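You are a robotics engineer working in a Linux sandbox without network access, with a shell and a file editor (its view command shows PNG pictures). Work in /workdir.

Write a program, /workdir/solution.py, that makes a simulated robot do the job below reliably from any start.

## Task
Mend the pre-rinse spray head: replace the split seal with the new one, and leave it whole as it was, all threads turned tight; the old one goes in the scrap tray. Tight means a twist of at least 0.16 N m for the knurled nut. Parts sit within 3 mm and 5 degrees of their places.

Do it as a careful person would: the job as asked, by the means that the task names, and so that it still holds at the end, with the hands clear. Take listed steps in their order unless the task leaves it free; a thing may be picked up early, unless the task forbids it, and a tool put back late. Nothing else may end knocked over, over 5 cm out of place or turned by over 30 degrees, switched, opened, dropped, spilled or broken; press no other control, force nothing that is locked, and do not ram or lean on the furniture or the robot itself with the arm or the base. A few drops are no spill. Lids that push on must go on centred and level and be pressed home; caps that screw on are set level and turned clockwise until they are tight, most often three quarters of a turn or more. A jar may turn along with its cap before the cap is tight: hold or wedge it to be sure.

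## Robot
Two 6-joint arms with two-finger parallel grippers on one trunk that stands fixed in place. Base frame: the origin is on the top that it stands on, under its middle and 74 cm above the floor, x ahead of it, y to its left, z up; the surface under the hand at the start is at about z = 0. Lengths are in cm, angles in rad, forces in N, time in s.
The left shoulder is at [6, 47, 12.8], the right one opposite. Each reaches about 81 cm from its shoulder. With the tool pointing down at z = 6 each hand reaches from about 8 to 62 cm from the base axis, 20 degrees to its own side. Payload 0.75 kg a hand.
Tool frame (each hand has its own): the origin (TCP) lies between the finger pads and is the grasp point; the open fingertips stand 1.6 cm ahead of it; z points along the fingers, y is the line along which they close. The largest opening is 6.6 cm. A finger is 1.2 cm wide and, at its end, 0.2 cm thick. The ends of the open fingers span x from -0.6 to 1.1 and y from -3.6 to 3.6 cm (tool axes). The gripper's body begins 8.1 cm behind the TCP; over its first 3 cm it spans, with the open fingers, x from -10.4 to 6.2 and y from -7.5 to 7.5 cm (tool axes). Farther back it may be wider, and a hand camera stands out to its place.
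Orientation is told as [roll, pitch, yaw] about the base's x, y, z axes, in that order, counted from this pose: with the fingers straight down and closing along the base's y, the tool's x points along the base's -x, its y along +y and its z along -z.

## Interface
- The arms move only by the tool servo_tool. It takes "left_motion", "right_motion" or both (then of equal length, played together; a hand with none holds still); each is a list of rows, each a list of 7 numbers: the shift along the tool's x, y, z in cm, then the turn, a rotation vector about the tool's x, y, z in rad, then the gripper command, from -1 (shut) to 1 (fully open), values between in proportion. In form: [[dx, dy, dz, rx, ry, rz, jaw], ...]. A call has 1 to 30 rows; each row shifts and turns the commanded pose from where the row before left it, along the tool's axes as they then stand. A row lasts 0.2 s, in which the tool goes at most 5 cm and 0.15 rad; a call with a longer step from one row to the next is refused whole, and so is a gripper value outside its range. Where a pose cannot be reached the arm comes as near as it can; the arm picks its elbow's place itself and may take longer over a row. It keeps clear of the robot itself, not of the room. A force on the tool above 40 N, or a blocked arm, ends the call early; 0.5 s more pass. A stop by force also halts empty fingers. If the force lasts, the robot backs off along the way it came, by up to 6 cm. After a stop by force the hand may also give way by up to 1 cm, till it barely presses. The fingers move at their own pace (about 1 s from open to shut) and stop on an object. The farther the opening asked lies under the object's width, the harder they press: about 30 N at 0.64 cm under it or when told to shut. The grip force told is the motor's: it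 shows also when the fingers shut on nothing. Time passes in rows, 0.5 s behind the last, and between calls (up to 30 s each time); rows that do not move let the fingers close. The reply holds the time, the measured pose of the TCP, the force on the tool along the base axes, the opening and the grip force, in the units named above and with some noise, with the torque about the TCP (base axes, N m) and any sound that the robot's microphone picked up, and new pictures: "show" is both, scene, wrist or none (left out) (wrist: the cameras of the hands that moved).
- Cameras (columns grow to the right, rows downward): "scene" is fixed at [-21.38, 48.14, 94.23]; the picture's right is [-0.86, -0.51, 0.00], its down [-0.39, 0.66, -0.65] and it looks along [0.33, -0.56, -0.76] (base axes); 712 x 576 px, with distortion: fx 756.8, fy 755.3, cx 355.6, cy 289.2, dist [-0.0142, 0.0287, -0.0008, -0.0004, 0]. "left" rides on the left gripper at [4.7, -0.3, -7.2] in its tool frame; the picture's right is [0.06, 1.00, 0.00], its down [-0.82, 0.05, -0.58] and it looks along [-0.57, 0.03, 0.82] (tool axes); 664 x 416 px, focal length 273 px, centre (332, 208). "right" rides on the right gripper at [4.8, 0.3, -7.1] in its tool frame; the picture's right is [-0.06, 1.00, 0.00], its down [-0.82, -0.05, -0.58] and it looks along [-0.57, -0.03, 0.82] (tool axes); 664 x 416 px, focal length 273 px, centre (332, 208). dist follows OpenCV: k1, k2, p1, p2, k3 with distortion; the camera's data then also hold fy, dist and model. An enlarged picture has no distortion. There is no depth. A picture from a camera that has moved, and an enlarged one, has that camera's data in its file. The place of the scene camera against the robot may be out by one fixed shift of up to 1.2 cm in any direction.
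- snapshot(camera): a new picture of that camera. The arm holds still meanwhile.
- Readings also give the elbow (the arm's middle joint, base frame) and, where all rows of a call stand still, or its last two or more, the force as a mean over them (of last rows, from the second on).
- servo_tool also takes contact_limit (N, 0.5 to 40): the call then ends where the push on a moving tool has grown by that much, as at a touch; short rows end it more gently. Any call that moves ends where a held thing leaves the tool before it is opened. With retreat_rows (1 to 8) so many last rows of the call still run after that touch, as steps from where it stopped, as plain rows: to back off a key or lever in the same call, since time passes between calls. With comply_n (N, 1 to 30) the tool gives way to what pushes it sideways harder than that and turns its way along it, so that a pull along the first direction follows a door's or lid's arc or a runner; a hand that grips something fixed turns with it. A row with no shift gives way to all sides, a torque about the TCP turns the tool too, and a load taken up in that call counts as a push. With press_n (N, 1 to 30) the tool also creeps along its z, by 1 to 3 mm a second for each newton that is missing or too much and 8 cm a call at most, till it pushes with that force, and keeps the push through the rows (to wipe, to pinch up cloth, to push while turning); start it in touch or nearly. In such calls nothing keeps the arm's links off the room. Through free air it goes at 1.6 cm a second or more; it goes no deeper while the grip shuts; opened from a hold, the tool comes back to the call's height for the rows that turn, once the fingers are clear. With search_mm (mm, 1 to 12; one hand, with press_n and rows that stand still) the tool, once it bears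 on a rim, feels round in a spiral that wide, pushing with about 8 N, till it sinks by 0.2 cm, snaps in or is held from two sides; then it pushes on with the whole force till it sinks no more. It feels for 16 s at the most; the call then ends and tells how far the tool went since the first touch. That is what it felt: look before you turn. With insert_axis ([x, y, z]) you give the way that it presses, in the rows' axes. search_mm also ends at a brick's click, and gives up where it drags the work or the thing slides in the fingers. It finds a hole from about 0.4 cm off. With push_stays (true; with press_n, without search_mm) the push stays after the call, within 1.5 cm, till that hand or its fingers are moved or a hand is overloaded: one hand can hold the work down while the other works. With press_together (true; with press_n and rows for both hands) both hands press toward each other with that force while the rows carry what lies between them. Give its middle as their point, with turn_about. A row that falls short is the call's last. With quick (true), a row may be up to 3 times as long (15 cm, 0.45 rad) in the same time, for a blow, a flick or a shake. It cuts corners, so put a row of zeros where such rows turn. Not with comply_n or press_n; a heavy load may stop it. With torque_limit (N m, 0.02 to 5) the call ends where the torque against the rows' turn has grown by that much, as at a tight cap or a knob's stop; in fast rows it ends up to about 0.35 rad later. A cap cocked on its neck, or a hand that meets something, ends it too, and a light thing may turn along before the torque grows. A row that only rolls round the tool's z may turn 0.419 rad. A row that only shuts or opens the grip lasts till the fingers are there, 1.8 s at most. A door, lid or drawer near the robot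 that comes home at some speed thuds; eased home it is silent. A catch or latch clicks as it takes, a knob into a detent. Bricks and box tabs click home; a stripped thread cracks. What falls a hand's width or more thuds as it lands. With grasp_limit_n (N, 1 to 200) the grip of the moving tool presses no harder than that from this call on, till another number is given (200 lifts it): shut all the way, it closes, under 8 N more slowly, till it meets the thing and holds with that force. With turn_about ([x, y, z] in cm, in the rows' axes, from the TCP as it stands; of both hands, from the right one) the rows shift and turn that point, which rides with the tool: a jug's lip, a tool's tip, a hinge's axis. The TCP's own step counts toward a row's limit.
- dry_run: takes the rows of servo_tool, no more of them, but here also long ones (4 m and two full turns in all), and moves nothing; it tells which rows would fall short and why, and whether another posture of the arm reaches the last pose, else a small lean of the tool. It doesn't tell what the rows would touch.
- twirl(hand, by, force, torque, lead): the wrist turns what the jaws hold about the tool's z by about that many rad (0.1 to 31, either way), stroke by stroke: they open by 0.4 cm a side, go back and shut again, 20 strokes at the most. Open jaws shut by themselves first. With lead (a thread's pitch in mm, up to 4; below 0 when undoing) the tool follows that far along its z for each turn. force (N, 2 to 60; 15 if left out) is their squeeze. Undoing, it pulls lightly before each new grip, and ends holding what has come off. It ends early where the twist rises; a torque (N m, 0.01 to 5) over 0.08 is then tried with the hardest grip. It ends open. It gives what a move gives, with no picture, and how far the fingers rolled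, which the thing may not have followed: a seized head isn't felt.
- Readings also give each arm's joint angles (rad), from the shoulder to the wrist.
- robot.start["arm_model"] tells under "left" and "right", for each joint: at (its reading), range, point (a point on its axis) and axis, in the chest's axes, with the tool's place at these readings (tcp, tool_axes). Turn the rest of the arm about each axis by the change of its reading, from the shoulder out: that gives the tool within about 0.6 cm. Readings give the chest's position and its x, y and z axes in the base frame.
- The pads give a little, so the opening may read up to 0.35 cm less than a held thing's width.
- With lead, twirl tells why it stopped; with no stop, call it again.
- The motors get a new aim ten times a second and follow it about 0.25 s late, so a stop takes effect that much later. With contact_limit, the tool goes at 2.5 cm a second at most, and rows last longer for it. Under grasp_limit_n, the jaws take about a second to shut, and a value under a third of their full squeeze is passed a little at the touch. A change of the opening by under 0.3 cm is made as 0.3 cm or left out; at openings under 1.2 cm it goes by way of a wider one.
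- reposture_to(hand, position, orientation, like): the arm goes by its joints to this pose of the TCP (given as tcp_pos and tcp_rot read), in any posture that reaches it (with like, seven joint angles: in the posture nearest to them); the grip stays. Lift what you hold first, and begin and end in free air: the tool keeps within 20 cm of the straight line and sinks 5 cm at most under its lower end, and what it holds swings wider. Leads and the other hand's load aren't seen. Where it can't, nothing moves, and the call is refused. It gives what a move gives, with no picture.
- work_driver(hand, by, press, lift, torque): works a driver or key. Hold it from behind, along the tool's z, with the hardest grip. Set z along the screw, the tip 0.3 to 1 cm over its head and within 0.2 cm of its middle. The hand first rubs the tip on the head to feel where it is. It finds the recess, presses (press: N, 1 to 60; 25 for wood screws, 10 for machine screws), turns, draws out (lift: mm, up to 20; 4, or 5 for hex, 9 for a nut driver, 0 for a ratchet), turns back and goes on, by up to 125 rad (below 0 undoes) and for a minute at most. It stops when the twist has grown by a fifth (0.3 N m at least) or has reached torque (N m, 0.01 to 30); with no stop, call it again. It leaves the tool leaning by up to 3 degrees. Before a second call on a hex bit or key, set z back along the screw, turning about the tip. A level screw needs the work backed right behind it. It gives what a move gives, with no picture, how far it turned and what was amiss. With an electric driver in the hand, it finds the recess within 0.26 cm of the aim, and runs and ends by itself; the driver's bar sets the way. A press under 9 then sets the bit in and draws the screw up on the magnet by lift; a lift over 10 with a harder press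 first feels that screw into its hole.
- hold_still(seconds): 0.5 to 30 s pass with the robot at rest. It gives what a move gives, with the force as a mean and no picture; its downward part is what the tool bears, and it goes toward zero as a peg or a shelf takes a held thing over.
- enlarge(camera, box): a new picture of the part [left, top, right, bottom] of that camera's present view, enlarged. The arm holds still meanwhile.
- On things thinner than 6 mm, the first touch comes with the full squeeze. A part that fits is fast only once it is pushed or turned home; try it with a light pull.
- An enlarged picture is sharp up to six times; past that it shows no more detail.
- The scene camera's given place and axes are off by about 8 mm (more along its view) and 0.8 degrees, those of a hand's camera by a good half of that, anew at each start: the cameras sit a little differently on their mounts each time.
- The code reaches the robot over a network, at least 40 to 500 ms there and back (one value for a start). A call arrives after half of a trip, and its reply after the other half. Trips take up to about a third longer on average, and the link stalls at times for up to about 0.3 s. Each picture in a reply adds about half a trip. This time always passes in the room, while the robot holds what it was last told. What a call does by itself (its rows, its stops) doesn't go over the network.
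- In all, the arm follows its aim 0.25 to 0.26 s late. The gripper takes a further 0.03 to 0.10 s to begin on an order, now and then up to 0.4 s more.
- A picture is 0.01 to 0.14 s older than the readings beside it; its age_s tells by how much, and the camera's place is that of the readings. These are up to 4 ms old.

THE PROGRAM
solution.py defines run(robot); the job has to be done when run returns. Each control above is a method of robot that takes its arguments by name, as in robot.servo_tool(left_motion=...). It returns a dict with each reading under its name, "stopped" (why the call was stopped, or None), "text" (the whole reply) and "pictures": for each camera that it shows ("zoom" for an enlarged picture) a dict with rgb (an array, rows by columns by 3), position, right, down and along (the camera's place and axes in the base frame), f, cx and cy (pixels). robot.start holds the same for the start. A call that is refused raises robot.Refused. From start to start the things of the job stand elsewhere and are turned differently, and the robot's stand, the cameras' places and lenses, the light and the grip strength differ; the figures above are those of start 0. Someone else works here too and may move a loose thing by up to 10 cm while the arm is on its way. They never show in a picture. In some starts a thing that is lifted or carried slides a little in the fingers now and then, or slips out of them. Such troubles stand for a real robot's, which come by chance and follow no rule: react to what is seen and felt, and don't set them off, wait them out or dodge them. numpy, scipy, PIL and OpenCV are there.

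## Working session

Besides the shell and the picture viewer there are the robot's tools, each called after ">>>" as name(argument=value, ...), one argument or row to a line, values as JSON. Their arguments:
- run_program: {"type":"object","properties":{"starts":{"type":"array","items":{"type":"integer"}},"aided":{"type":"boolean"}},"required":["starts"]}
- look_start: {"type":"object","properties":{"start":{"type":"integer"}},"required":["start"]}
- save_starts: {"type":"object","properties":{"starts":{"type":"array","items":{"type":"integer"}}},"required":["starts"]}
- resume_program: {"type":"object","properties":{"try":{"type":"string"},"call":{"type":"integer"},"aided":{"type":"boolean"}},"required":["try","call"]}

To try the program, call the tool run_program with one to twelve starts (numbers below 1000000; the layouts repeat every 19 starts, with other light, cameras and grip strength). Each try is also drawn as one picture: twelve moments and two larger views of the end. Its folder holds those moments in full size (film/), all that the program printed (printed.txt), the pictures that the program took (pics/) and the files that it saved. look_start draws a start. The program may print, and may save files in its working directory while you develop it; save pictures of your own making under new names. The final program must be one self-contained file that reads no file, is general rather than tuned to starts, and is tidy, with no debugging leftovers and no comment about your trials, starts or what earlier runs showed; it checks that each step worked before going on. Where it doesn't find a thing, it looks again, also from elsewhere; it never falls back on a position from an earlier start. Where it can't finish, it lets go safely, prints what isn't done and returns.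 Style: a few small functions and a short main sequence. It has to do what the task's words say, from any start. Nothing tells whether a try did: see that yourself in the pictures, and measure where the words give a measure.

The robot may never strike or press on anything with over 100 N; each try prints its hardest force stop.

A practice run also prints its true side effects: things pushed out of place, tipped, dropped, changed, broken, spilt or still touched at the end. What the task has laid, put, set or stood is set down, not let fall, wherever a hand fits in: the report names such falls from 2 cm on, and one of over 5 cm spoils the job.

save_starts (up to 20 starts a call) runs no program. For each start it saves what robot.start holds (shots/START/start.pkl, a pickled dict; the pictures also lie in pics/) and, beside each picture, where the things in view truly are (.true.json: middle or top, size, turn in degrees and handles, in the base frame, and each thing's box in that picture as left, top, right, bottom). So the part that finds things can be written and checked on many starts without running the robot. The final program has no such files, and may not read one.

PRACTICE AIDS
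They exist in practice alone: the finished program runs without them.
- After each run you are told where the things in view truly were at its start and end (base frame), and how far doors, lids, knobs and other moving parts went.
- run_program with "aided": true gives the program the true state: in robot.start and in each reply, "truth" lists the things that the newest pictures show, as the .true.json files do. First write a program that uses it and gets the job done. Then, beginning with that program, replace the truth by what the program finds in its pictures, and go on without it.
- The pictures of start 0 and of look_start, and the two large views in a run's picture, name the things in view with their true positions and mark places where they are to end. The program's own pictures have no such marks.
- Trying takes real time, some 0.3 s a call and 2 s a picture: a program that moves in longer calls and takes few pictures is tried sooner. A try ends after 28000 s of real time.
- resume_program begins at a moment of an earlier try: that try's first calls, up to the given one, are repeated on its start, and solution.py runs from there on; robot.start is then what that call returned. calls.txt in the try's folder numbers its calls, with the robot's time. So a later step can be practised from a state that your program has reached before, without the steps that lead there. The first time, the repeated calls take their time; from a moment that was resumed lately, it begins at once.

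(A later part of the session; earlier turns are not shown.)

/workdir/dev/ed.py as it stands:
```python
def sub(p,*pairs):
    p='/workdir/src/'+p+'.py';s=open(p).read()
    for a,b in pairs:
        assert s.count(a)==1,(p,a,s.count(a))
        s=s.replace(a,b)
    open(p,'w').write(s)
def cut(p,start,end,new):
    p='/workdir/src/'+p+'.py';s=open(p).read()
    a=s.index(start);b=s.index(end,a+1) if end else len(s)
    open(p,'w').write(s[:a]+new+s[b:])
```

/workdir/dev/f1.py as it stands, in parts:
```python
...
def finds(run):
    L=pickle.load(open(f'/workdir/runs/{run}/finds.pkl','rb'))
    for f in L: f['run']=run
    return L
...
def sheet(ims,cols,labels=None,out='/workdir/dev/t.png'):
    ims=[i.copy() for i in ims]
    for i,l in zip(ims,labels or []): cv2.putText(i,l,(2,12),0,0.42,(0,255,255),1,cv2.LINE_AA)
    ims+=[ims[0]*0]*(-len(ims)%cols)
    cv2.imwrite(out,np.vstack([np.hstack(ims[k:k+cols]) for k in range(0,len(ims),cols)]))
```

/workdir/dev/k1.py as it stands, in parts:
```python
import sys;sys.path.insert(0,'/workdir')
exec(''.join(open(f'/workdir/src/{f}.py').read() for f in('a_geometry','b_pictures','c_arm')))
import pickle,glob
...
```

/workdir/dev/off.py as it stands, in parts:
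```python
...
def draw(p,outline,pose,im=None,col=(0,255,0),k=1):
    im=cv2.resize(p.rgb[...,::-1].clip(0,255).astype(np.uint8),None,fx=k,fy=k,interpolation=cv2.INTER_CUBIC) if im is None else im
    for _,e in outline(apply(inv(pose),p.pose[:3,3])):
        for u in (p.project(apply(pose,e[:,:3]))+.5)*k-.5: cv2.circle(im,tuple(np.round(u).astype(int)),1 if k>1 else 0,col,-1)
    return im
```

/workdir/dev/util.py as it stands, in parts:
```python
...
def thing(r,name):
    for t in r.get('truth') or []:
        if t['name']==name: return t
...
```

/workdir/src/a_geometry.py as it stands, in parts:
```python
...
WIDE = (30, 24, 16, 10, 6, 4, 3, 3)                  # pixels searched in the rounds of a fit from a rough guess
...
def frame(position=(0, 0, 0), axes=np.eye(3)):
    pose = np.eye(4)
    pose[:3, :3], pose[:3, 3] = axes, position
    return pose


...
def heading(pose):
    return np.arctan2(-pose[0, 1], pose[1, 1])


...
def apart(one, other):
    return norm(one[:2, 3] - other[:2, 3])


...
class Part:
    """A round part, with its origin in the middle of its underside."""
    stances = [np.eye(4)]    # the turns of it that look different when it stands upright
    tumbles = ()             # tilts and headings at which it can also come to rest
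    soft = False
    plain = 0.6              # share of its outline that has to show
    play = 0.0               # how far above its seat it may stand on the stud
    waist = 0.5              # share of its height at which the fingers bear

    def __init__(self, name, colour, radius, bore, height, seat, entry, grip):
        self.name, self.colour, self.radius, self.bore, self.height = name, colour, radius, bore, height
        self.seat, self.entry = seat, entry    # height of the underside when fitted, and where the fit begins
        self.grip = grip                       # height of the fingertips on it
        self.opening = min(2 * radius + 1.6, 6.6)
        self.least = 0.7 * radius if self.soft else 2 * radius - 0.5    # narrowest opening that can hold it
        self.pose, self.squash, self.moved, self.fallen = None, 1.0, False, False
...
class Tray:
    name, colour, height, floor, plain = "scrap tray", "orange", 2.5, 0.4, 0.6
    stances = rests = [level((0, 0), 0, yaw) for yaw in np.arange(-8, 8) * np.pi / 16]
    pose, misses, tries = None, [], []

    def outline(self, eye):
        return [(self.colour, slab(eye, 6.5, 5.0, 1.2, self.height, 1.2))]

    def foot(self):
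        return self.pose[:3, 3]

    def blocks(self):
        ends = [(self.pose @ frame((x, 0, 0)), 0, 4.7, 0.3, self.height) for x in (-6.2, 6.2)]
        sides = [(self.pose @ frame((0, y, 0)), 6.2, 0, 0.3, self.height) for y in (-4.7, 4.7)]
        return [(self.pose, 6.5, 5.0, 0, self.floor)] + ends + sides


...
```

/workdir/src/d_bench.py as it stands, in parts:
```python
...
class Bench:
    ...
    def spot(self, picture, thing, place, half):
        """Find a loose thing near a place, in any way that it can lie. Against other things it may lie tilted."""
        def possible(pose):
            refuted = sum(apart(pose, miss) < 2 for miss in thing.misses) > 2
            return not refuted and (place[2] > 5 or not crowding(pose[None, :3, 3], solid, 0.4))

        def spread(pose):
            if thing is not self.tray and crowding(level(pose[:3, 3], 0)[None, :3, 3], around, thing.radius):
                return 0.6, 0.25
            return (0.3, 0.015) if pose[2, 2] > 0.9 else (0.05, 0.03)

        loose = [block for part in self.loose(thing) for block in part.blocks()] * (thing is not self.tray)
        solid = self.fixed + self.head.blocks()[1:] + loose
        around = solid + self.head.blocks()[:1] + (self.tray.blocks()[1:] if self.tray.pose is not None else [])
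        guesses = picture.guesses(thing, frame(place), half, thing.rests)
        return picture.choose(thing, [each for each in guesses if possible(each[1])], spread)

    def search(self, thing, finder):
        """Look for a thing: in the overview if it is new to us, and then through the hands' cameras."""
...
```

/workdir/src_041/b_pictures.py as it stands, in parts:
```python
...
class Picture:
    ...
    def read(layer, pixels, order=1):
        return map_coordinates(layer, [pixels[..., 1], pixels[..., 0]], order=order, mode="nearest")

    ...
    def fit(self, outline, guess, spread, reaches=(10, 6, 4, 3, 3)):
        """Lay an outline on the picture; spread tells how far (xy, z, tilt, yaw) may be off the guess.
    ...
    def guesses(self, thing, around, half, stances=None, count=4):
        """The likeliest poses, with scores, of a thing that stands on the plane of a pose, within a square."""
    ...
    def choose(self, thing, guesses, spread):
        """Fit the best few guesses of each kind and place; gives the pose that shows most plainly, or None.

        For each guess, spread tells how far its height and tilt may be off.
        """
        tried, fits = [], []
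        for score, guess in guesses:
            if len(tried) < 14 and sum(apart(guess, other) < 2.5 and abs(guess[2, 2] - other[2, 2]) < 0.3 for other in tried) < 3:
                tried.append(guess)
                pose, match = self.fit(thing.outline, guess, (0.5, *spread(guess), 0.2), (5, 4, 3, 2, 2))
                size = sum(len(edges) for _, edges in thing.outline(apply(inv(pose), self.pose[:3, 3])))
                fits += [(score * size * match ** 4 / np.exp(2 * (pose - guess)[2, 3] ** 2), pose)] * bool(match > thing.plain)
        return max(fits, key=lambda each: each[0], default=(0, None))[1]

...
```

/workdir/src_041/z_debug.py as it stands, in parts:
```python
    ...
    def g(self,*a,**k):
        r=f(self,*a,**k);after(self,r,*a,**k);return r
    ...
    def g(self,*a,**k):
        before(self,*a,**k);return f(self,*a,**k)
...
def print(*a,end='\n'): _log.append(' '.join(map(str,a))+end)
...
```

```bash
cd /workdir && grep -v "^     \[\|reg 0" runs/047_start79/log.txt | awk '/nut slipped/{f=1} f' | cut -c1-140 | grep -v "^  find\|^   fitted\|creep False" | head -14;  grep -v "^     \[\|reg 0" runs/047_start79/log.txt | awk '/find right new seal/{f=1} f' | cut -c1-140 | head -36; grep -m1 "find right new seal" -A22 runs/047_start79/log.txt | grep "^     \[" | cut -c1-150; grep -h "sight scrap tray False" -B1 runs/047_start7[04]/log.txt | cut -c1-150
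```

```text
Again, since the knurled nut slipped out of the fingers.
   sight knurled nut True 0.97 [25.61 -7.78 -0.3 ] tilt 86.6 -39.0 z 15.5  true [24.7, -7.3, 1.2] tilt 90
  pick right bumper ring [164 223s]
   SOUND [177 235s] ['pop']
   shut 5.75 29.0
  lay_down right bumper ring [186 243s]
   place [ 13.8 -16.5   0. ] 0
   held bumper ring 1.0 [0.27 0.09 2.98] [ 1.62 -2.65] w 5.75 bel [ 13.39 -16.64  14.65]  true [13.0, -16.8, 14.7] tilt 3
   sight bumper ring True 1.0 [ 14.02 -16.5    0.01] tilt 0.5 -0.0 z 16.2  true [13.5, -16.6, 1.7] tilt 0
  pick right spray face [210 269s]
   shut 4.59 28.7
  lay_down right spray face [225 282s]
   place [ 21.3 -25.5   0. ] 0
   held spray face 1.0 [0.25 0.01 1.86] [ 0.59 -1.48] w 4.59 bel [ 20.94 -25.71  14.36]  true [20.7, -25.5, 14.5] tilt 1
  find right new seal [299 366s]
   grasp [-1.57  0.51]
   sight new seal True 0.75 [26.98 -5.18 -0.69] tilt 1.2 0.0 z 15.7  true [26.5, -5.0, 0.5] tilt 0
  pick right new seal [303 372s]
   grasp [-1.57  0.68]
   sight new seal True 0.69 [26.82 -5.24 -0.38] tilt 2.5 0.0 z 5.4  true [26.5, -5.0, 0.5] tilt 0
   STOP
Again, since stopped in row 1 (right hand): the force on the tool passed its limit at 47 N (the readings are from after the stop); the comma
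  find right new seal [312 382s]
   grasp [-1.57  0.68]
   sight new seal True 0.77 [26.82 -5.42 -0.69] tilt 5.7 0.0 z 16.1  true [26.5, -5.0, 0.5] tilt 0
  pick right new seal [316 387s]
   grasp [-1.57  0.51]
   sight new seal True 0.62 [26.96 -5.28 -0.56] tilt 8.3 -0.0 z 5.7  true [26.5, -5.0, 0.5] tilt 0
   STOP
Again, since stopped in row 1 (right hand): the force on the tool passed its limit at 54 N (the readings are from after the stop); the comma
  find right new seal [322 394s]
   grasp [ 1.57 -0.51]
   sight new seal True 0.88 [27.12 -5.3  -0.52] tilt 1.6 0.0 z 16.0  true [26.5, -5.0, 0.5] tilt 0
  pick right new seal [327 404s]
   grasp [-1.57  0.68]
   sight new seal True 0.69 [26.82 -5.24 -0.41] tilt 1.0 0.0 z 5.5  true [26.5, -5.0, 0.5] tilt 0
   STOP
Again, since stopped in row 1 (right hand): the force on the tool passed its limit at 46 N (the readings are from after the stop); the comma
  find right new seal [334 417s]
   grasp [-1.57  0.68]
   sight new seal True 0.8 [26.86 -5.46 -0.66] tilt 6.4 -0.0 z 15.8  true [26.5, -5.0, 0.5] tilt 0
  pick right new seal [338 422s]
   grasp [ 1.57 -0.68]
   sight new seal True 0.67 [26.85 -5.32 -0.26] tilt 2.0 0.0 z 5.6  true [26.5, -5.0, 0.5] tilt 0
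   sight new seal False 0.59 [26.85 -5.32 -0.26] tilt 2.0 0.0 z 3.2  true [26.5, -5.0, 0.5] tilt 0
Again, since the new seal is no longer under the hand.
  find right new seal [352 440s]
   grasp [-1.57  0.68]
   sight new seal True 0.8 [26.84 -5.48 -0.71] tilt 6.7 0.0 z 15.8  true [26.5, -5.0, 0.5] tilt 0
  pick right new seal [357 451s]
     [308 378s] right 1 rows [ 0.3  -0.12 -0.15 -0.    0.01 -0.01] jaw 0.58 -> [26.63, -5.85, 5.75] F [4.7, 5.5, -5.8] w 5.2 
     [309 379s] right 1 rows [0. 0. 0. 0. 0. 0.] jaw 0.58 -> [26.58, -5.82, 5.84] F [4.8, 6.0, -5.0] w 5.2 
     [310 380s] right 2 rows [-2.47 -0.52  2.74  0.   -0.02  0.  ] jaw 0.58 -> [26.56, -5.62, 4.34] F [-2.6, -11.0, 15.1] w 5.13 
     [311 381s] right 1 rows [-0.84 -0.14  0.72  0.   -0.03  0.01] jaw 0.58 -> [26.58, -5.6, 4.33] F [-7.6, -21.6, 28.3] w 5.03 
     [312 382s] right 1 rows [-0.82 -0.15  0.72  0.01 -0.02  0.01] jaw 0.58 -> [26.58, -5.62, 4.35] F [-3.3, -7.3, 5.4] w 5.1 stopped in row 1 (right 
     [318 390s] right 4 rows [-4.67 -0.91  8.75  0.01  0.01 -0.01] jaw 0.58 -> [26.27, -5.44, 6.61] F [0.8, 1.6, 6.0] w 5.2 
     [319 391s] right 1 rows [-0.44  0.15  0.17  0.   -0.01  0.01] jaw 0.58 -> [26.24, -5.57, 6.24] F [0.3, 2.0, 3.3] w 5.2 
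     [320 392s] right 1 rows [0. 0. 0. 0. 0. 0.] jaw 0.58 -> [26.24, -5.6, 6.21] F [0.5, 1.3, 3.4] w 5.2 
   held split seal 0.9 [0.2  0.03 1.97] [ 1.04 -3.34] w 1.73 bel [22.44  5.53  8.35]  true [22.7, 5.4, 8.6] tilt 0
   sight scrap tray False 0.52 [22.57  5.6  -0.02] tilt 0.0 61.0 z 9.9  true [22.9, 5.4, 1.3] tilt 0
--
   held split seal 0.94 [0.23 0.02 2.41] [-0.29 -1.95] w 1.72 bel [11.96 25.4  13.75]  true [11.6, 25.8, 13.9] tilt 0
   sight scrap tray False 0.6 [12.26 25.27 -0.04] tilt 0.1 74.0 z 15.7  true [11.9, 25.7, 1.3] tilt 0
```

```bash
cd /workdir && python3 - <<'E'
import glob,re
for f in sorted(glob.glob('runs/*/log.txt')):
    L=open(f).read().split('\n')
    if any('INJECT' in l for l in L): continue
    for i,l in enumerate(L):
        if 'slipped' in l:
            act=[x for x in L[:i] if re.match(r'  (pick|lay_down|fit_on|put_in)',x)][-1:]
            rows=[x for x in L[max(i-6,0):i] if x.startswith('     [')][-1:]
            pos=re.search(r'-> (\[.*?\])',rows[0]).group(1) if rows else ''
            part=re.search('the (.*) slipped',l).group(1)
            nxt=[x for x in L[i:] if part in x and ('true' in x or 'fitted' in x)][:1]
            print(f[5:17],part,act and act[0].split()[0],pos,'|',nxt and (re.search('true.*',nxt[0]) or re.search('fitted.*',nxt[0])).group(0)[:50])
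E
ls runs/*/log.txt | wc -l
```

```text
111Traceback (most recent call last):
  File "<stdin>", line 10, in <module>
AttributeError: 'NoneType' object has no attribute 'group'
```

```bash
cd /workdir && python3 - <<'E'
import glob,re
for f in sorted(glob.glob('runs/*/log.txt')):
    L=open(f).read().split('\n')
    if any('INJECT' in l for l in L): continue
    for i,l in enumerate(L):
        m=re.search('the ([a-z ]*?) slipped',l)
        if m:
            act=[x for x in L[:i] if re.match(r' +(pick|lay_down|fit_on|put_in)',x)][-1:]
            rows=[x for x in L[max(i-6,0):i] if x.startswith('     [')][-1:]
            pos=re.search(r'-> (\[.*?\])',rows[0]).group(1) if rows else ''
            part=m.group(1)
            nxt=[x for x in L[i:] if part in x and ('true' in x or 'fitted' in x)][:1]
            print(f[5:17],part,act and act[0].split()[0],pos,'|',nxt and (re.search('true.*',nxt[0]) or re.search('fitted.*',nxt[0])).group(0)[:50])
E
```

```text
042_start43/ spray face pick [12.64, -8.68, 11.72] | fitted spray face True 1.0 [-0.07  0.01  0.01 -0.0
043_start51/ spray face pick [32.54, -8.2, 12.31] | fitted spray face True 1.0 [-0.01  0.    0.02  0.0
046_start65/ knurled nut pick [23.44, -20.53, 12.3] | true [23.4, -26.3, 1.1] tilt 180
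047_start76/ split seal pick [17.56, -7.57, 12.77] | fitted split seal True 0.9 [0. 0. 0. 0. 0. 0.]
047_start79/ knurled nut lay_down [19.92, -16.26, 17.35] | true [24.7, -7.3, 1.2] tilt 90
```

```bash
cd /workdir && cat > dev/f10.py <<'E'
from dev.f1 import *
ims=[];lab=[]
for run in ('043_start51','047_start70','047_start74'):
    for f in finds(run):
        if f['name']=='scrap tray' and f['result'] is None and f['n']>100:
            p=pic(f);t=tray;around,half,rests=f['args']
            G=p.guesses(t,around,half,t.rests)
            fits=[(s,g)+p.fit(t.outline,g,(0.5,.3,.015,0.2),(5,4,3,2,2)) for s,g in G[:6]]
            print(run,f['n'],[(round(float(s),2),round(float(m),2),(g[:2,3]-around[:2,3]).round(1).tolist(),round(np.degrees(heading(g)))) for s,g,q,m in fits])
            im=draw(p,t.outline,fits[0][2],k=1);im[p.free==0]//=2;ims.append(cv2.resize(im,(500,313)));lab.append(run)
sheet(ims,2,lab)
E
python3 -m dev.f10
```

```text
043_start51 385 [(0.2, 0.48, [-1.1, -1.2], 56), (0.2, 0.54, [-2.0, -0.1], -34), (0.19, 0.46, [0.4, -1.7], -34), (0.19, 1.0, [-0.1, 0.3], 56), (0.18, 0.44, [-2.0, -2.7], 56), (0.18, 0.53, [1.7, 0.5], -34)]
047_start70 326 [(0.14, 0.51, [0.4, -2.0], -34), (0.14, 0.34, [2.9, 4.8], 56), (0.13, 0.23, [3.4, 2.8], -34), (0.12, 0.47, [1.7, 0.3], -34), (0.12, 0.38, [-3.1, 1.4], 68), (0.12, 0.42, [1.1, 2.1], 56)]
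047_start74 313 [(0.2, 0.52, [1.0, -0.2], 79), (0.19, 0.58, [-2.0, 0.5], 79), (0.17, 0.4, [2.6, -0.6], 79), (0.15, 0.6, [1.2, -1.8], -11), (0.15, 0.43, [-3.5, 0.8], 79), (0.13, 0.57, [1.9, 1.2], -11)]
```

View /workdir/dev/t.png

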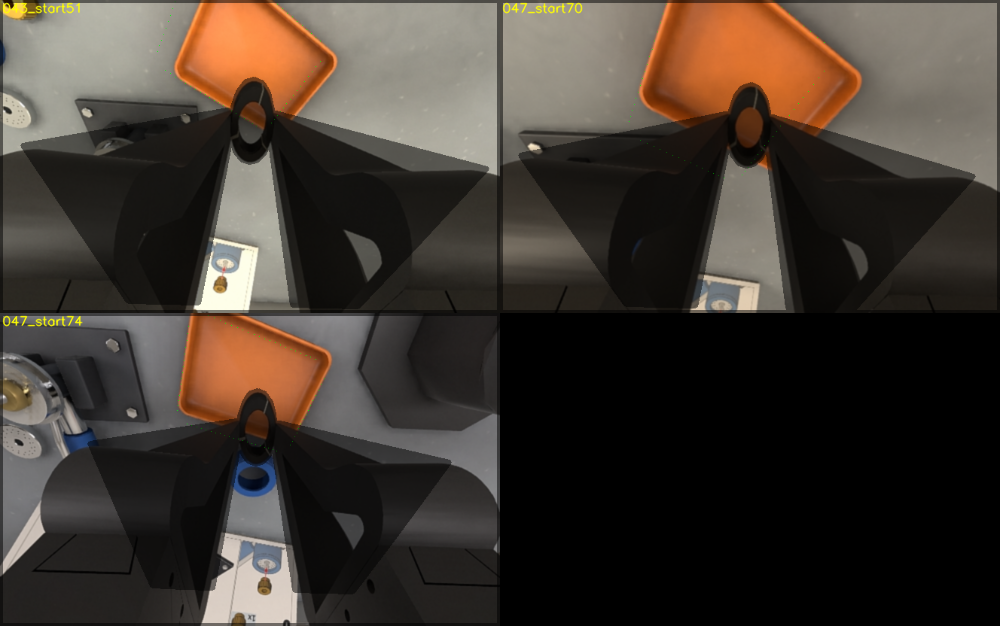

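```bash
cd /workdir && python3 - <<'E'
import sys;sys.path.insert(0,'/workdir/dev')
from ed import *
sub('b_pictures',("(0.5, *spread(guess), 0.2), (5, 4, 3, 2, 2))","(0.5, *spread(guess), 0.2), thing.reaches)"))
sub('a_geometry',("""    plain = 0.6              # share of its outline that has to show
""","""    plain = 0.6              # share of its outline that has to show
    reaches = (5, 4, 3, 2, 2)    # pixels searched in the rounds of a fit
"""),
("""name, colour, height, floor, plain = "scrap tray", "orange", 2.5, 0.4, 0.6""","""name, colour, height, floor, plain, reaches = "scrap tray", "orange", 2.5, 0.4, 0.7, WIDE"""))
E
cat > dev/f11.py <<'E'
from dev.f1 import *
import time
n=0;t0=time.time()
for run in sorted(os.path.basename(r) for r in glob.glob('runs/04[367]_*')):
    for f in finds(run):
        if f['name']=='scrap tray':
            try:p=pic(f)
            except Exception: continue
            around,half,rests=f['args']
            ms=[];_f=p.fit
            def fit(*a,**k): r=_f(*a,**k);ms.append(r[1]);return r
            p.fit=fit
            r=p.choose(tray,p.guesses(tray,around,half,tray.rests),lambda g:(0.3,0.015));n+=1
            o=f['result']
            if (r is None)!=(o is None) or (r is not None and (apart(r,o)>0.3 or max(ms)<0.85)) or (r is None and max(ms or [0])>0.5):
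                print(run,f['n'],'old',None if o is None else o[:2,3].round(1),'new',None if r is None else r[:2,3].round(1),round(max(ms),2),f['truth'] and f['truth'][0]['centre'])
print(n,time.time()-t0)
E
python3 -m dev.f11
```

```text
043_start51 385 old None new [23.2  4.6] 1.0 [22.9, 5.4, 1.3]
043_start51 387 old [23.5  4.5] new [24.   2.5] 0.9 [22.9, 5.4, 1.3]
043_start54 299 old [ 9.1 15.9] new [10.1 15.9] 1.0 [10.4, 15.5, 1.3]
043_start55 317 old [ 9.3 27.7] new [11.7 27. ] 1.0 [11.9, 25.7, 1.3]
043_start58 34 old None new [55.9 -3.8] 0.73 [3.6, 24.9, 1.3]
043_start58 39 old None new None 0.56 [3.6, 24.9, 1.3]
043_start58 50 old None new None 0.62 [3.6, 24.9, 1.3]
043_start58 55 old None new None 0.56 [3.6, 24.9, 1.3]
043_start58 66 old [ 53.7 -34. ] new None 0.66 []
043_start60 23 old [15.8 14.6] new None 0.67 []
046_start50 17 old [26.1 15. ] new [26.1 15. ] 0.85 [24.1, 15.1, 1.3]
046_start58 34 old None new [55.9 -3.5] 0.73 [3.6, 24.9, 1.3]
046_start58 39 old None new None 0.53 [3.6, 24.9, 1.3]
046_start58 49 old None new None 0.63 [3.6, 24.9, 1.3]
046_start58 54 old None new None 0.56 [3.6, 24.9, 1.3]
046_start58 65 old None new None 0.66 []
046_start63 275 old [ 7.2 22. ] new [ 6.5 22. ] 1.0 [6.4, 22.8, 1.3]
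046_start63 277 old [ 7. 22.] new [ 7. 22.] 0.83 [6.4, 22.8, 1.3]
046_start65 334 old [36.4 22.3] new [35.6 22.4] 1.0 [35.7, 22.9, 1.3]
047_start70 326 old None new None 0.52 [22.9, 5.4, 1.3]
047_start72 21 old [23.  10.3] new [23.  10.3] 0.83 []
047_start74 313 old None new [12.3 25.3] 1.0 [11.9, 25.7, 1.3]
047_start74 315 old [11.2 21.6] new None 0.7 [11.9, 25.7, 1.3]
047_start74 317 old [14.1 26.3] new [12.2 25.3] 1.0 [11.9, 25.7, 1.3]
047_start80 33 old [29.7 19.9] new [29.7 19.9] 0.81 [27.4, 20.9, 1.3]
234 254.9111099243164
```

```bash
cd /workdir && python3 - <<'E'
import sys;sys.path.insert(0,'/workdir/dev')
from ed import *
sub('d_bench',("""        guesses = picture.guesses(thing, frame(place), half, thing.rests)
""","""        guesses = picture.guesses(thing, frame(place), half, thing.rests)
        if guesses and thing is self.tray and thing.pose is not None:    # from close by, only part of it shows
            guesses.insert(0, (guesses[0][0], thing.pose))
"""))
E
dev/mk; python3 -m dev.s2 1 3 4 8 13 14 | cut -c1-110
```

```text
1253 solution.py
1 head [-1.8 -1.1] 1.0 | scrap tray [-2.  -1.3] | new seal [-1.4 -1. ] 2.7
3 head [ 0.2 -0.6] -0.0 | scrap tray [ 0.3 -0.6] | new seal [ 0.4 -0.7] 2.6
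4 head [ 1.2 -0.7] 0.0 | scrap tray [ 1.3 -0.7] | new seal [ 1.4 -0.7] 3.0
8 head [ 0.8 -0.7] 1.0 | scrap tray [ 0.5 -0.7] | new seal [ 1.3 -1.1] 2.9
13 head [-1.3 -0.1] 1.0 | scrap tray [-1.3 -0.4] | new seal [-1.1 -0.3] 2.8
14 head [-1.9 -1.7] 0.0 | scrap tray [-2.  -2.1] | new seal [-1.9 -1.8] 2.8
```

>>> run_program(
  starts=[82,83,84,85,86,87,88,89,90,91,92,93],
  aided=true,
)

```text
start 82: the program ran to its end; ended at 1423 s after 941 calls; force stops 0; side effects: none; picture: runs/048_start82/film.png
truly, at the start (base frame, cm): new seal middle [5.5, -11.7, 0.5], turned 90.0 degrees; spray face middle [12.5, 2.0, 8.4], turned -90.0 degrees; bumper ring middle [12.5, 2.0, 7.7], turned -90.0 degrees; knurled nut middle [12.5, 2.0, 9.9], turned -90.0 degrees; spray scrap top [6.4, 22.8, 0.4], turned -96.0 degrees; leaflet middle [44.4, -4.4, 13.3], turned -80.0 degrees; scrap tray middle [6.4, 22.8, 1.3], turned -96.0 degrees
truly, at the end (base frame, cm): new seal middle [12.5, 2.1, 7.5], turned 128.0 degrees; spray face middle [24.6, 11.0, 0.5], turned -90.0 degrees; bumper ring middle [20.3, 24.2, 1.7], turned -92.0 degrees; knurled nut middle [24.6, 11.0, 2.1], turned 150.0 degrees; split seal middle [6.4, 22.9, 0.9], turned -95.0 degrees; spray scrap top [6.4, 22.8, 0.4], turned -96.0 degrees; tap spares box middle [51.5, -44.0, 5.0], turned -95.0 degrees; scrap tray middle [6.4, 22.8, 1.3], turned -96.0 degrees
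Again, since the knurled nut slipped out of the fingers.
Again, since the spray face wasn't where it was last seen.
Again, since the spray face is no longer under the hand.
Again, since the spray face may be at a place that was ruled out.
Stopped, since the same step went amiss again and again. Not done: fit the spray

start 83: the program ran to its end; ended at 917 s after 723 calls; force stops 0; side effects: none; picture: runs/048_start83/film.png
truly, at the start (base frame, cm): new seal middle [10.6, -21.4, 0.5], turned -161.0 degrees; spray face middle [22.5, 2.0, 8.4], turned -90.0 degrees; bumper ring middle [22.5, 2.0, 7.7], turned -90.0 degrees; knurled nut middle [22.5, 2.0, 9.9], turned -90.0 degrees; spray scrap top [14.6, 22.5, 0.4], turned -87.0 degrees; leaflet middle [57.9, -2.9, 13.3], turned -96.0 degrees; scrap tray middle [14.6, 22.5, 1.3], turned -87.0 degrees
truly, at the end (base frame, cm): spray face middle [22.5, 2.0, 8.4], turned -94.0 degrees; bumper ring middle [22.5, 2.0, 7.7], turned -91.0 degrees; knurled nut middle [22.5, 2.0, 9.9], turned 110.0 degrees; split seal middle [15.2, 22.5, 0.9], turned -79.0 degrees; spray scrap top [14.6, 22.5, 0.4], turned -87.0 degrees; scrap tray middle [14.6, 22.5, 1.3], turned -87.0 degrees; tap spares box middle [61.5, -44.0, 5.0], turned -95.0 degrees
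The spray head is mended.

start 84: the program ran to its end; ended at 1245 s after 771 calls; force stops 0; side effects: none; picture: runs/048_start84/film.png
truly, at the start (base frame, cm): new seal middle [29.5, -17.4, 0.5], turned 41.0 degrees; spray face middle [27.5, -8.0, 8.4], turned -90.0 degrees; bumper ring middle [27.5, -8.0, 7.7], turned -90.0 degrees; knurled nut middle [27.5, -8.0, 9.9], turned -90.0 degrees; spray scrap top [35.7, 22.9, 0.4], turned -97.0 degrees; scrap tray middle [35.7, 22.9, 1.3], turned -97.0 degrees; leaflet middle [66.7, 0.0, 13.3], turned -93.0 degrees
truly, at the end (base frame, cm): spray face middle [27.5, -8.1, 8.4], turned -81.0 degrees; bumper ring middle [27.5, -8.0, 7.7], turned -75.0 degrees; knurled nut middle [27.5, -8.0, 9.9], turned 31.0 degrees; split seal middle [35.6, 22.9, 0.9], turned -78.0 degrees; spray scrap top [35.7, 22.9, 0.4], turned -97.0 degrees; scrap tray middle [35.7, 22.9, 1.3], turned -97.0 degrees; tap spares box middle [66.5, -54.0, 5.0], turned -95.0 degrees
The spray head is mended.

start 85: the program ran to its end; ended at 974 s after 765 calls; force stops 0; side effects: none; picture: runs/048_start85/film.png
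truly, at the start (base frame, cm): new seal middle [30.3, -14.0, 0.5], turned 179.0 degrees; spray face middle [27.5, -3.0, 8.4], turned -90.0 degrees; bumper ring middle [27.5, -3.0, 7.7], turned -90.0 degrees; knurled nut middle [27.5, -3.0, 9.9], turned -90.0 degrees; spray scrap top [18.2, 11.6, 0.4], turned -53.0 degrees; scrap tray middle [18.2, 11.6, 1.3], turned -53.0 degrees; leaflet middle [58.4, 5.7, 13.3], turned -102.0 degrees
truly, at the end (base frame, cm): spray face middle [27.5, -3.1, 8.4], turned -93.0 degrees; bumper ring middle [27.5, -3.0, 7.7], turned -89.0 degrees; knurled nut middle [27.5, -3.0, 9.9], turned 92.0 degrees; split seal middle [18.1, 11.5, 0.9], turned -76.0 degrees; spray scrap top [18.2, 11.6, 0.4], turned -53.0 degrees
Again, since the spray face is no longer under the hand.
The spray head is mended.

start 86: the program ran to its end; ended at 483 s after 349 calls; force stops 0; side effects: spray nut on the floor; picture: runs/048_start86/film.png
truly, at the start (base frame, cm): new seal middle [15.8, -15.7, 0.5], turned -110.0 degrees; spray face middle [22.5, -13.0, 8.4], turned -90.0 degrees; bumper ring middle [22.5, -13.0, 7.7], turned -90.0 degrees; knurled nut middle [22.5, -13.0, 9.9], turned -90.0 degrees; spray scrap top [16.1, 6.0, 0.4], turned -91.0 degrees; leaflet middle [48.2, -1.4, 13.3], turned -72.0 degrees
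truly, at the end (base frame, cm): new seal middle [15.8, -15.7, 0.5], turned -110.0 degrees; spray face middle [22.5, -13.0, 8.4], turned -90.0 degrees; bumper ring middle [22.5, -13.0, 7.7], turned -90.0 degrees; knurled nut middle [71.3, -92.3, -72.7], turned 4.0 degrees; spray scrap top [16.1, 6.0, 0.4], turned -91.0 degrees; tap spares box middle [61.5, -59.0, 5.0], turned -95.0 degrees
Again, since the knurled nut slipped out of the fingers.
Again, since the knurled nut is no longer under the hand.
Again, since the fingers shut to 0.0 cm, not on the knurled nut.
Stopped, since the same step went amiss again and again. Not done: take off the

start 87: the program ran to its end; ended at 601 s after 384 calls; force stops 12, the hardest at 51 N; side effects: none; picture: runs/048_start87/film.png
truly, at the start (base frame, cm): new seal middle [23.6, -19.6, 0.5], turned -61.0 degrees; spray face middle [12.5, -3.0, 8.4], turned -90.0 degrees; bumper ring middle [12.5, -3.0, 7.7], turned -90.0 degrees; knurled nut middle [12.5, -3.0, 9.9], turned -90.0 degrees; spray scrap top [7.9, 26.0, 0.4], turned -105.0 degrees; leaflet middle [51.1, -8.9, 13.3], turned -93.0 degrees; scrap tray middle [7.9, 26.0, 1.3], turned -105.0 degrees
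truly, at the end (base frame, cm): new seal middle [13.7, 22.9, 1.8], turned 112.0 degrees; spray face middle [20.7, -28.2, 0.5], turned -90.0 degrees; bumper ring middle [12.9, -16.7, 1.7], turned -90.0 degrees; knurled nut middle [19.1, -17.8, 1.1], turned 116.0 degrees; split seal middle [7.8, 26.0, 0.9], turned -76.0 degrees; spray scrap top [7.9, 25.9, 0.4], turned -105.0 degrees; tap spares box middle [51.5, -49.0, 5.0], turned -95.0 degrees; scrap tray middle [7.9, 25.9, 1.3], turned -105.0 degrees
Again, since stopped in row 1 (right hand): the force on the tool passed its lim
Again, since stopped in row 3 (right hand): the force on the tool passed its lim
Again, since stopped in row 2 (right hand): the force on the tool passed its lim
Stopped, since the same step went amiss again and again. Not done: fit the new s
Again, since the new seal slipped out of the fingers.

start 88: the program ran to its end; ended at 863 s after 753 calls; force stops 0; side effects: none; picture: runs/048_start88/film.png
truly, at the start (base frame, cm): new seal middle [20.1, -10.7, 0.5], turned -40.0 degrees; spray face middle [27.5, -13.0, 8.4], turned -90.0 degrees; bumper ring middle [27.5, -13.0, 7.7], turned -90.0 degrees; knurled nut middle [27.5, -13.0, 9.9], turned -90.0 degrees; spray scrap top [24.1, 15.1, 0.4], turned -77.0 degrees; scrap tray middle [24.1, 15.1, 1.3], turned -77.0 degrees; leaflet middle [60.9, -7.3, 13.3], turned -96.0 degrees
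truly, at the end (base frame, cm): spray face middle [27.5, -13.0, 8.4], turned -85.0 degrees; bumper ring middle [27.5, -13.0, 7.7], turned -89.0 degrees; knurled nut middle [27.5, -13.0, 9.9], turned 71.0 degrees; split seal middle [24.0, 15.1, 0.9], turned -79.0 degrees; spray scrap top [24.2, 15.0, 0.4], turned -77.0 degrees; scrap tray middle [24.2, 15.0, 1.3], turned -77.0 degrees
Again, since the place for the bumper ring isn't free.
The spray head is mended.

start 89: the program ran to its end; ended at 1144 s after 799 calls; force stops 0; side effects: none; picture: runs/048_start89/film.png
truly, at the start (base frame, cm): new seal middle [13.5, -11.2, 0.5], turned -158.0 degrees; spray face middle [32.5, -8.0, 8.4], turned -90.0 degrees; bumper ring middle [32.5, -8.0, 7.7], turned -90.0 degrees; knurled nut middle [32.5, -8.0, 9.9], turned -90.0 degrees; spray scrap top [22.9, 5.4, 0.4], turned -120.0 degrees; scrap tray middle [22.9, 5.4, 1.3], turned -120.0 degrees; leaflet middle [59.5, -14.4, 13.3], turned -107.0 degrees
truly, at the end (base frame, cm): spray face middle [32.5, -8.0, 8.4], turned -90.0 degrees; bumper ring middle [32.5, -8.0, 7.7], turned -93.0 degrees; knurled nut middle [32.5, -8.0, 9.9], turned 51.0 degrees; split seal middle [22.8, 5.6, 0.9], turned -89.0 degrees; spray scrap top [22.9, 5.4, 0.4], turned -120.0 degrees
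Again, since the knurled nut slipped out of the fingers.
The spray head is mended.

start 90: the program ran to its end; ended at 860 s after 671 calls; force stops 0; side effects: none; picture: runs/048_start90/film.png
truly, at the start (base frame, cm): new seal middle [12.7, -9.2, 0.5], turned 152.0 degrees; spray face middle [22.5, 2.0, 8.4], turned -90.0 degrees; bumper ring middle [22.5, 2.0, 7.7], turned -90.0 degrees; knurled nut middle [22.5, 2.0, 9.9], turned -90.0 degrees; spray scrap top [19.7, 31.0, 0.4], turned -116.0 degrees; scrap tray middle [19.7, 31.0, 1.3], turned -116.0 degrees; leaflet middle [56.7, 3.6, 13.3], turned -87.0 degrees
truly, at the end (base frame, cm): spray face middle [22.5, 2.0, 8.4], turned -88.0 degrees; bumper ring middle [22.5, 2.0, 7.7], turned -89.0 degrees; knurled nut middle [22.5, 2.0, 9.9], turned 90.0 degrees; split seal middle [19.7, 31.1, 0.9], turned -90.0 degrees; spray scrap top [19.7, 31.0, 0.4], turned -116.0 degrees; scrap tray middle [19.7, 31.0, 1.3], turned -116.0 degrees; tap spares box middle [61.5, -44.0, 5.0], turned -95.0 degrees
The spray head is mended.

start 91: the program ran to its end; ended at 957 s after 704 calls; force stops 0; side effects: none; picture: runs/048_start91/film.png
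truly, at the start (base frame, cm): new seal middle [12.0, -19.2, 0.5], turned -101.0 degrees; spray face middle [17.5, -8.0, 8.4], turned -90.0 degrees; bumper ring middle [17.5, -8.0, 7.7], turned -90.0 degrees; knurled nut middle [17.5, -8.0, 9.9], turned -90.0 degrees; spray scrap top [24.5, 8.8, 0.4], turned -62.0 degrees; scrap tray middle [24.5, 8.8, 1.3], turned -62.0 degrees; leaflet middle [52.5, -15.8, 13.3], turned -105.0 degrees; tap spares box middle [56.5, -54.0, 5.0], turned -95.0 degrees
truly, at the end (base frame, cm): spray face middle [17.4, -8.0, 8.4], turned 14.0 degrees; bumper ring middle [17.5, -8.0, 7.7], turned -79.0 degrees; knurled nut middle [17.5, -8.0, 9.9], turned 108.0 degrees; split seal middle [24.3, 8.7, 0.9], turned -105.0 degrees; spray scrap top [24.5, 8.8, 0.4], turned -62.0 degrees; tap spares box middle [56.5, -54.0, 5.0], turned -95.0 degrees; leaflet middle [52.5, -15.8, 13.3], turned -105.0 degrees
Again, since the spray face slipped out of the fingers.
Again, since the knurled nut is no longer under the hand.
The spray head is mended.

start 92: the program ran to its end; ended at 885 s after 711 calls; force stops 0; side effects: none; picture: runs/048_start92/film.png
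truly, at the start (base frame, cm): new seal middle [33.6, 8.1, 0.5], turned 70.0 degrees; spray face middle [22.5, 2.0, 8.4], turned -90.0 degrees; bumper ring middle [22.5, 2.0, 7.7], turned -90.0 degrees; knurled nut middle [22.5, 2.0, 9.9], turned -90.0 degrees; spray scrap top [10.4, 15.5, 0.4], turned -88.0 degrees; leaflet middle [59.7, 12.5, 13.3], turned -97.0 degrees; tap spares box middle [61.5, -44.0, 5.0], turned -95.0 degrees; scrap tray middle [10.4, 15.5, 1.3], turned -88.0 degrees
truly, at the end (base frame, cm): spray face middle [22.5, 2.0, 8.4], turned -99.0 degrees; bumper ring middle [22.5, 2.0, 7.7], turned -105.0 degrees; knurled nut middle [22.5, 2.0, 9.9], turned 84.0 degrees; split seal middle [10.4, 15.4, 0.9], turned -102.0 degrees; spray scrap top [10.4, 15.4, 0.4], turned -88.0 degrees; tap spares box middle [61.5, -44.0, 5.0], turned -95.0 degrees; scrap tray middle [10.4, 15.4, 1.3], turned -88.0 degrees
The spray head is mended.

start 93: the program ran to its end; ended at 1259 s after 956 calls; force stops 1, the hardest at 40 N; side effects: none; picture: runs/048_start93/film.png
truly, at the start (base frame, cm): new seal middle [7.6, -13.5, 0.5], turned 163.0 degrees; spray face middle [12.5, 7.0, 8.4], turned -90.0 degrees; bumper ring middle [12.5, 7.0, 7.7], turned -90.0 degrees; knurled nut middle [12.5, 7.0, 9.9], turned -90.0 degrees; spray scrap top [11.9, 25.7, 0.4], turned -106.0 degrees; scrap tray middle [11.9, 25.7, 1.3], turned -106.0 degrees; tap spares box middle [51.5, -39.0, 5.0], turned -95.0 degrees; leaflet middle [44.4, 13.4, 13.3], turned -104.0 degrees
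truly, at the end (base frame, cm): spray face middle [12.5, 7.0, 8.4], turned -152.0 degrees; bumper ring middle [12.5, 7.0, 7.7], turned -90.0 degrees; knurled nut middle [12.5, 7.0, 9.9], turned 70.0 degrees; split seal middle [11.9, 25.7, 0.9], turned -84.0 degrees; spray scrap top [12.0, 25.5, 0.4], turned -106.0 degrees; tap spares box middle [51.5, -39.0, 5.0], turned -95.0 degrees; scrap tray middle [12.0, 25.5, 1.3], turned -106.0 degrees; leaflet middle [44.4, 13.4, 13.3], turned -104.0 degrees
Again, since stopped in row 1 (left hand): the force on the tool passed its limi
Again, since the new seal slipped out of the fingers.
Again, since the new seal wasn't where it was last seen.
The spray head is mended.
```

```bash
cd /workdir && f(){ grep -v "reg 0" runs/048_start$1/log.txt | awk "/$2/{f=1} f" | cut -c1-${4:-135} | head -$3; }; echo == 82; grep -n "slipped" -B3 -A4 runs/048_start82/log.txt | cut -c1-135; grep -n "lay_down left spray face" -A7 runs/048_start82/log.txt | cut -c1-135; grep "sight knurled\|sight spray" runs/048_start82/log.txt | head -8 | cut -c1-135; echo == 86;  grep -n "slipped" -B9 -A14 runs/048_start86/log.txt | cut -c1-135
```

```text
== 82
24-     [162 217s] left 1 rows [-0.03 -0.06 -0.15  0.   -0.   -0.  ] jaw -1.00 -> [13.25, 1.12, 13.27] F [1.1, -4.3, -4.0] w 2.4 
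25-     [163 220s] left 2 rows [-0.25 -0.07 -2.68  0.   -0.   -0.  ] jaw -1.00 -> [13.3, 0.93, 15.82] F [-0.4, 2.5, -7.3] w 2.54 
26-     [164 220s] left 6 rows [-6.63 14.19  0.32 -0.    0.   -0.  ] jaw -1.00 -> [13.43, 1.17, 16.44] F [-0.7, 12.4, -4.3] w 0.0 stopp
27:Again, since the knurled nut slipped out of the fingers.
28-  find left knurled nut [165 222s]
29-   reg 0.94 err [-0.16  3.18  0.07 -0.83  5.98  2.44] z 16.1
30-   reg 0.94 err [-0.09  3.18  0.08 -0.84  5.93  2.85] z 14.2
31-   fitted knurled nut False 0.56 [ 0.15 -0.05  5.4  -0.48 -0.55 -0.52]
60:  lay_down left spray face [251 308s]
61-   place [24.9 13.4  0. ] 0
62-   held spray face 0.43 [0.35 0.   1.88] [0.09 0.  ] w 4.61 bel [24.51 13.54 14.53]  true [24.2, 10.9, 14.6] tilt 2
63-   creep True [ 0.05 -0.07 -0.04] F [7.1, -12.7, 4.9]
64-  find left spray face [272 330s]
65-   grasp [-1.04  0.  ]
66-   sight spray face False 0.58 [24.85 13.55 -0.1 ] tilt 2.2 0.0 z 15.9  true [24.6, 11.0, 0.5] tilt 0
67-Again, since the spray face wasn't where it was last seen.
   sight knurled nut True 0.66 [20.91  6.72 -0.72] tilt 123.3 167.0 z 16.2  true [12.5, 3.2, 10.5] tilt 69
   sight spray face False 0.58 [24.85 13.55 -0.1 ] tilt 2.2 0.0 z 15.9  true [24.6, 11.0, 0.5] tilt 0
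   sight spray face True 0.69 [25.16 13.65 -0.33] tilt 0.3 45.0 z 16.3  true [24.6, 11.0, 0.5] tilt 0
   sight spray face True 0.62 [25.03 13.64 -0.35] tilt 0.2 30.0 z 15.9  true [24.6, 11.0, 0.5] tilt 0
   sight spray face False 0.54 [25.03 13.64 -0.35] tilt 0.2 30.0 z 5.7  true [24.6, 11.0, 0.5] tilt 0
   sight spray face False 0.54 [25.03 13.64 -0.35] tilt 0.2 30.0 z 15.9  true [24.6, 11.0, 0.5] tilt 0
   sight spray face False 0 [24.65 11.22 -0.07] tilt 0.5 5.0 z 15.6  true [24.6, 11.0, 0.5] tilt 0
   sight spray face False 0 [24.88 12.45  0.11] tilt 0.2 -0.0 z 16.1  true [24.6, 11.0, 0.5] tilt 0
== 86
19-  lay_down right knurled nut [146 228s]
20-   place [ 22.4 -27.    0. ] 0
21-   STOP
22-     [144 226s] right 1 rows [ 0.02 -0.06 -1.59 -0.04 -0.02  0.  ] jaw -1.00 -> [22.99, -12.89, 11.72] F [0.7, 3.7, -5.1] w 2.38 
23-     [145 227s] right 1 rows [ 0.04 -0.1  -0.53 -0.01 -0.01  0.  ] jaw -1.00 -> [22.98, -12.86, 12.23] F [3.6, 6.7, -3.2] w 2.38 
24-     [146 228s] right 1 rows [ 0.   -0.08 -0.57 -0.01 -0.01  0.  ] jaw -1.00 -> [22.99, -12.85, 13.01] F [2.8, 6.2, -5.1] w 2.38 
25-     [147 230s] right 2 rows [-0.09  0.17 -3.03 -0.01 -0.    0.  ] jaw -1.00 -> [23.01, -12.84, 15.83] F [0.2, 0.7, -6.2] w 2.18 
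26-     [148 232s] right 5 rows [  0.41 -13.68  -0.07  -0.01  -0.01  -0.02] jaw -1.00 -> [23.21, -13.13, 16.35] F [-1.0, -2.5, -1.6] w 
27-   SOUND [149 233s] ['thud']
28:Again, since the knurled nut slipped out of the fingers.
29-  find right knurled nut [149 233s]
30-   SOUND [150 235s] ['thud']
31-   reg 0.97 err [-0.32 -0.63  0.11  0.38  0.64 -0.83] z 16.5
32-   reg 0.96 err [-0.27 -0.59  0.11  0.33  0.6  -0.98] z 13.6
33-   fitted knurled nut True 0.79 [  0.02  -0.24   2.04 -60.72  11.07 147.78]
34-  pick right knurled nut [155 240s]
35-   grasp [-0.39 -0.68]
36-   sight knurled nut True 0.77 [ 20.56 -12.63   9.95] tilt 79.9 -25.0 z 18.7  true [71.3, -92.3, -72.7] tilt 90
37-   sight knurled nut False 0.37 [ 20.56 -12.63   9.95] tilt 79.9 -25.0 z 15.1  true [71.3, -92.3, -72.7] tilt 90
38-Again, since the knurled nut is no longer under the hand.
39-  find right knurled nut [161 249s]
40-   reg 0.99 err [-0.29 -0.57  0.12  0.31  0.65 -0.98] z 16.2
41-   reg 0.95 err [-0.28 -0.61  0.13  0.31  0.65 -0.96] z 13.9
42-   fitted knurled nut True 0.76 [  -0.04    0.16    2.17   54.35   -5.91 -150.38]
```

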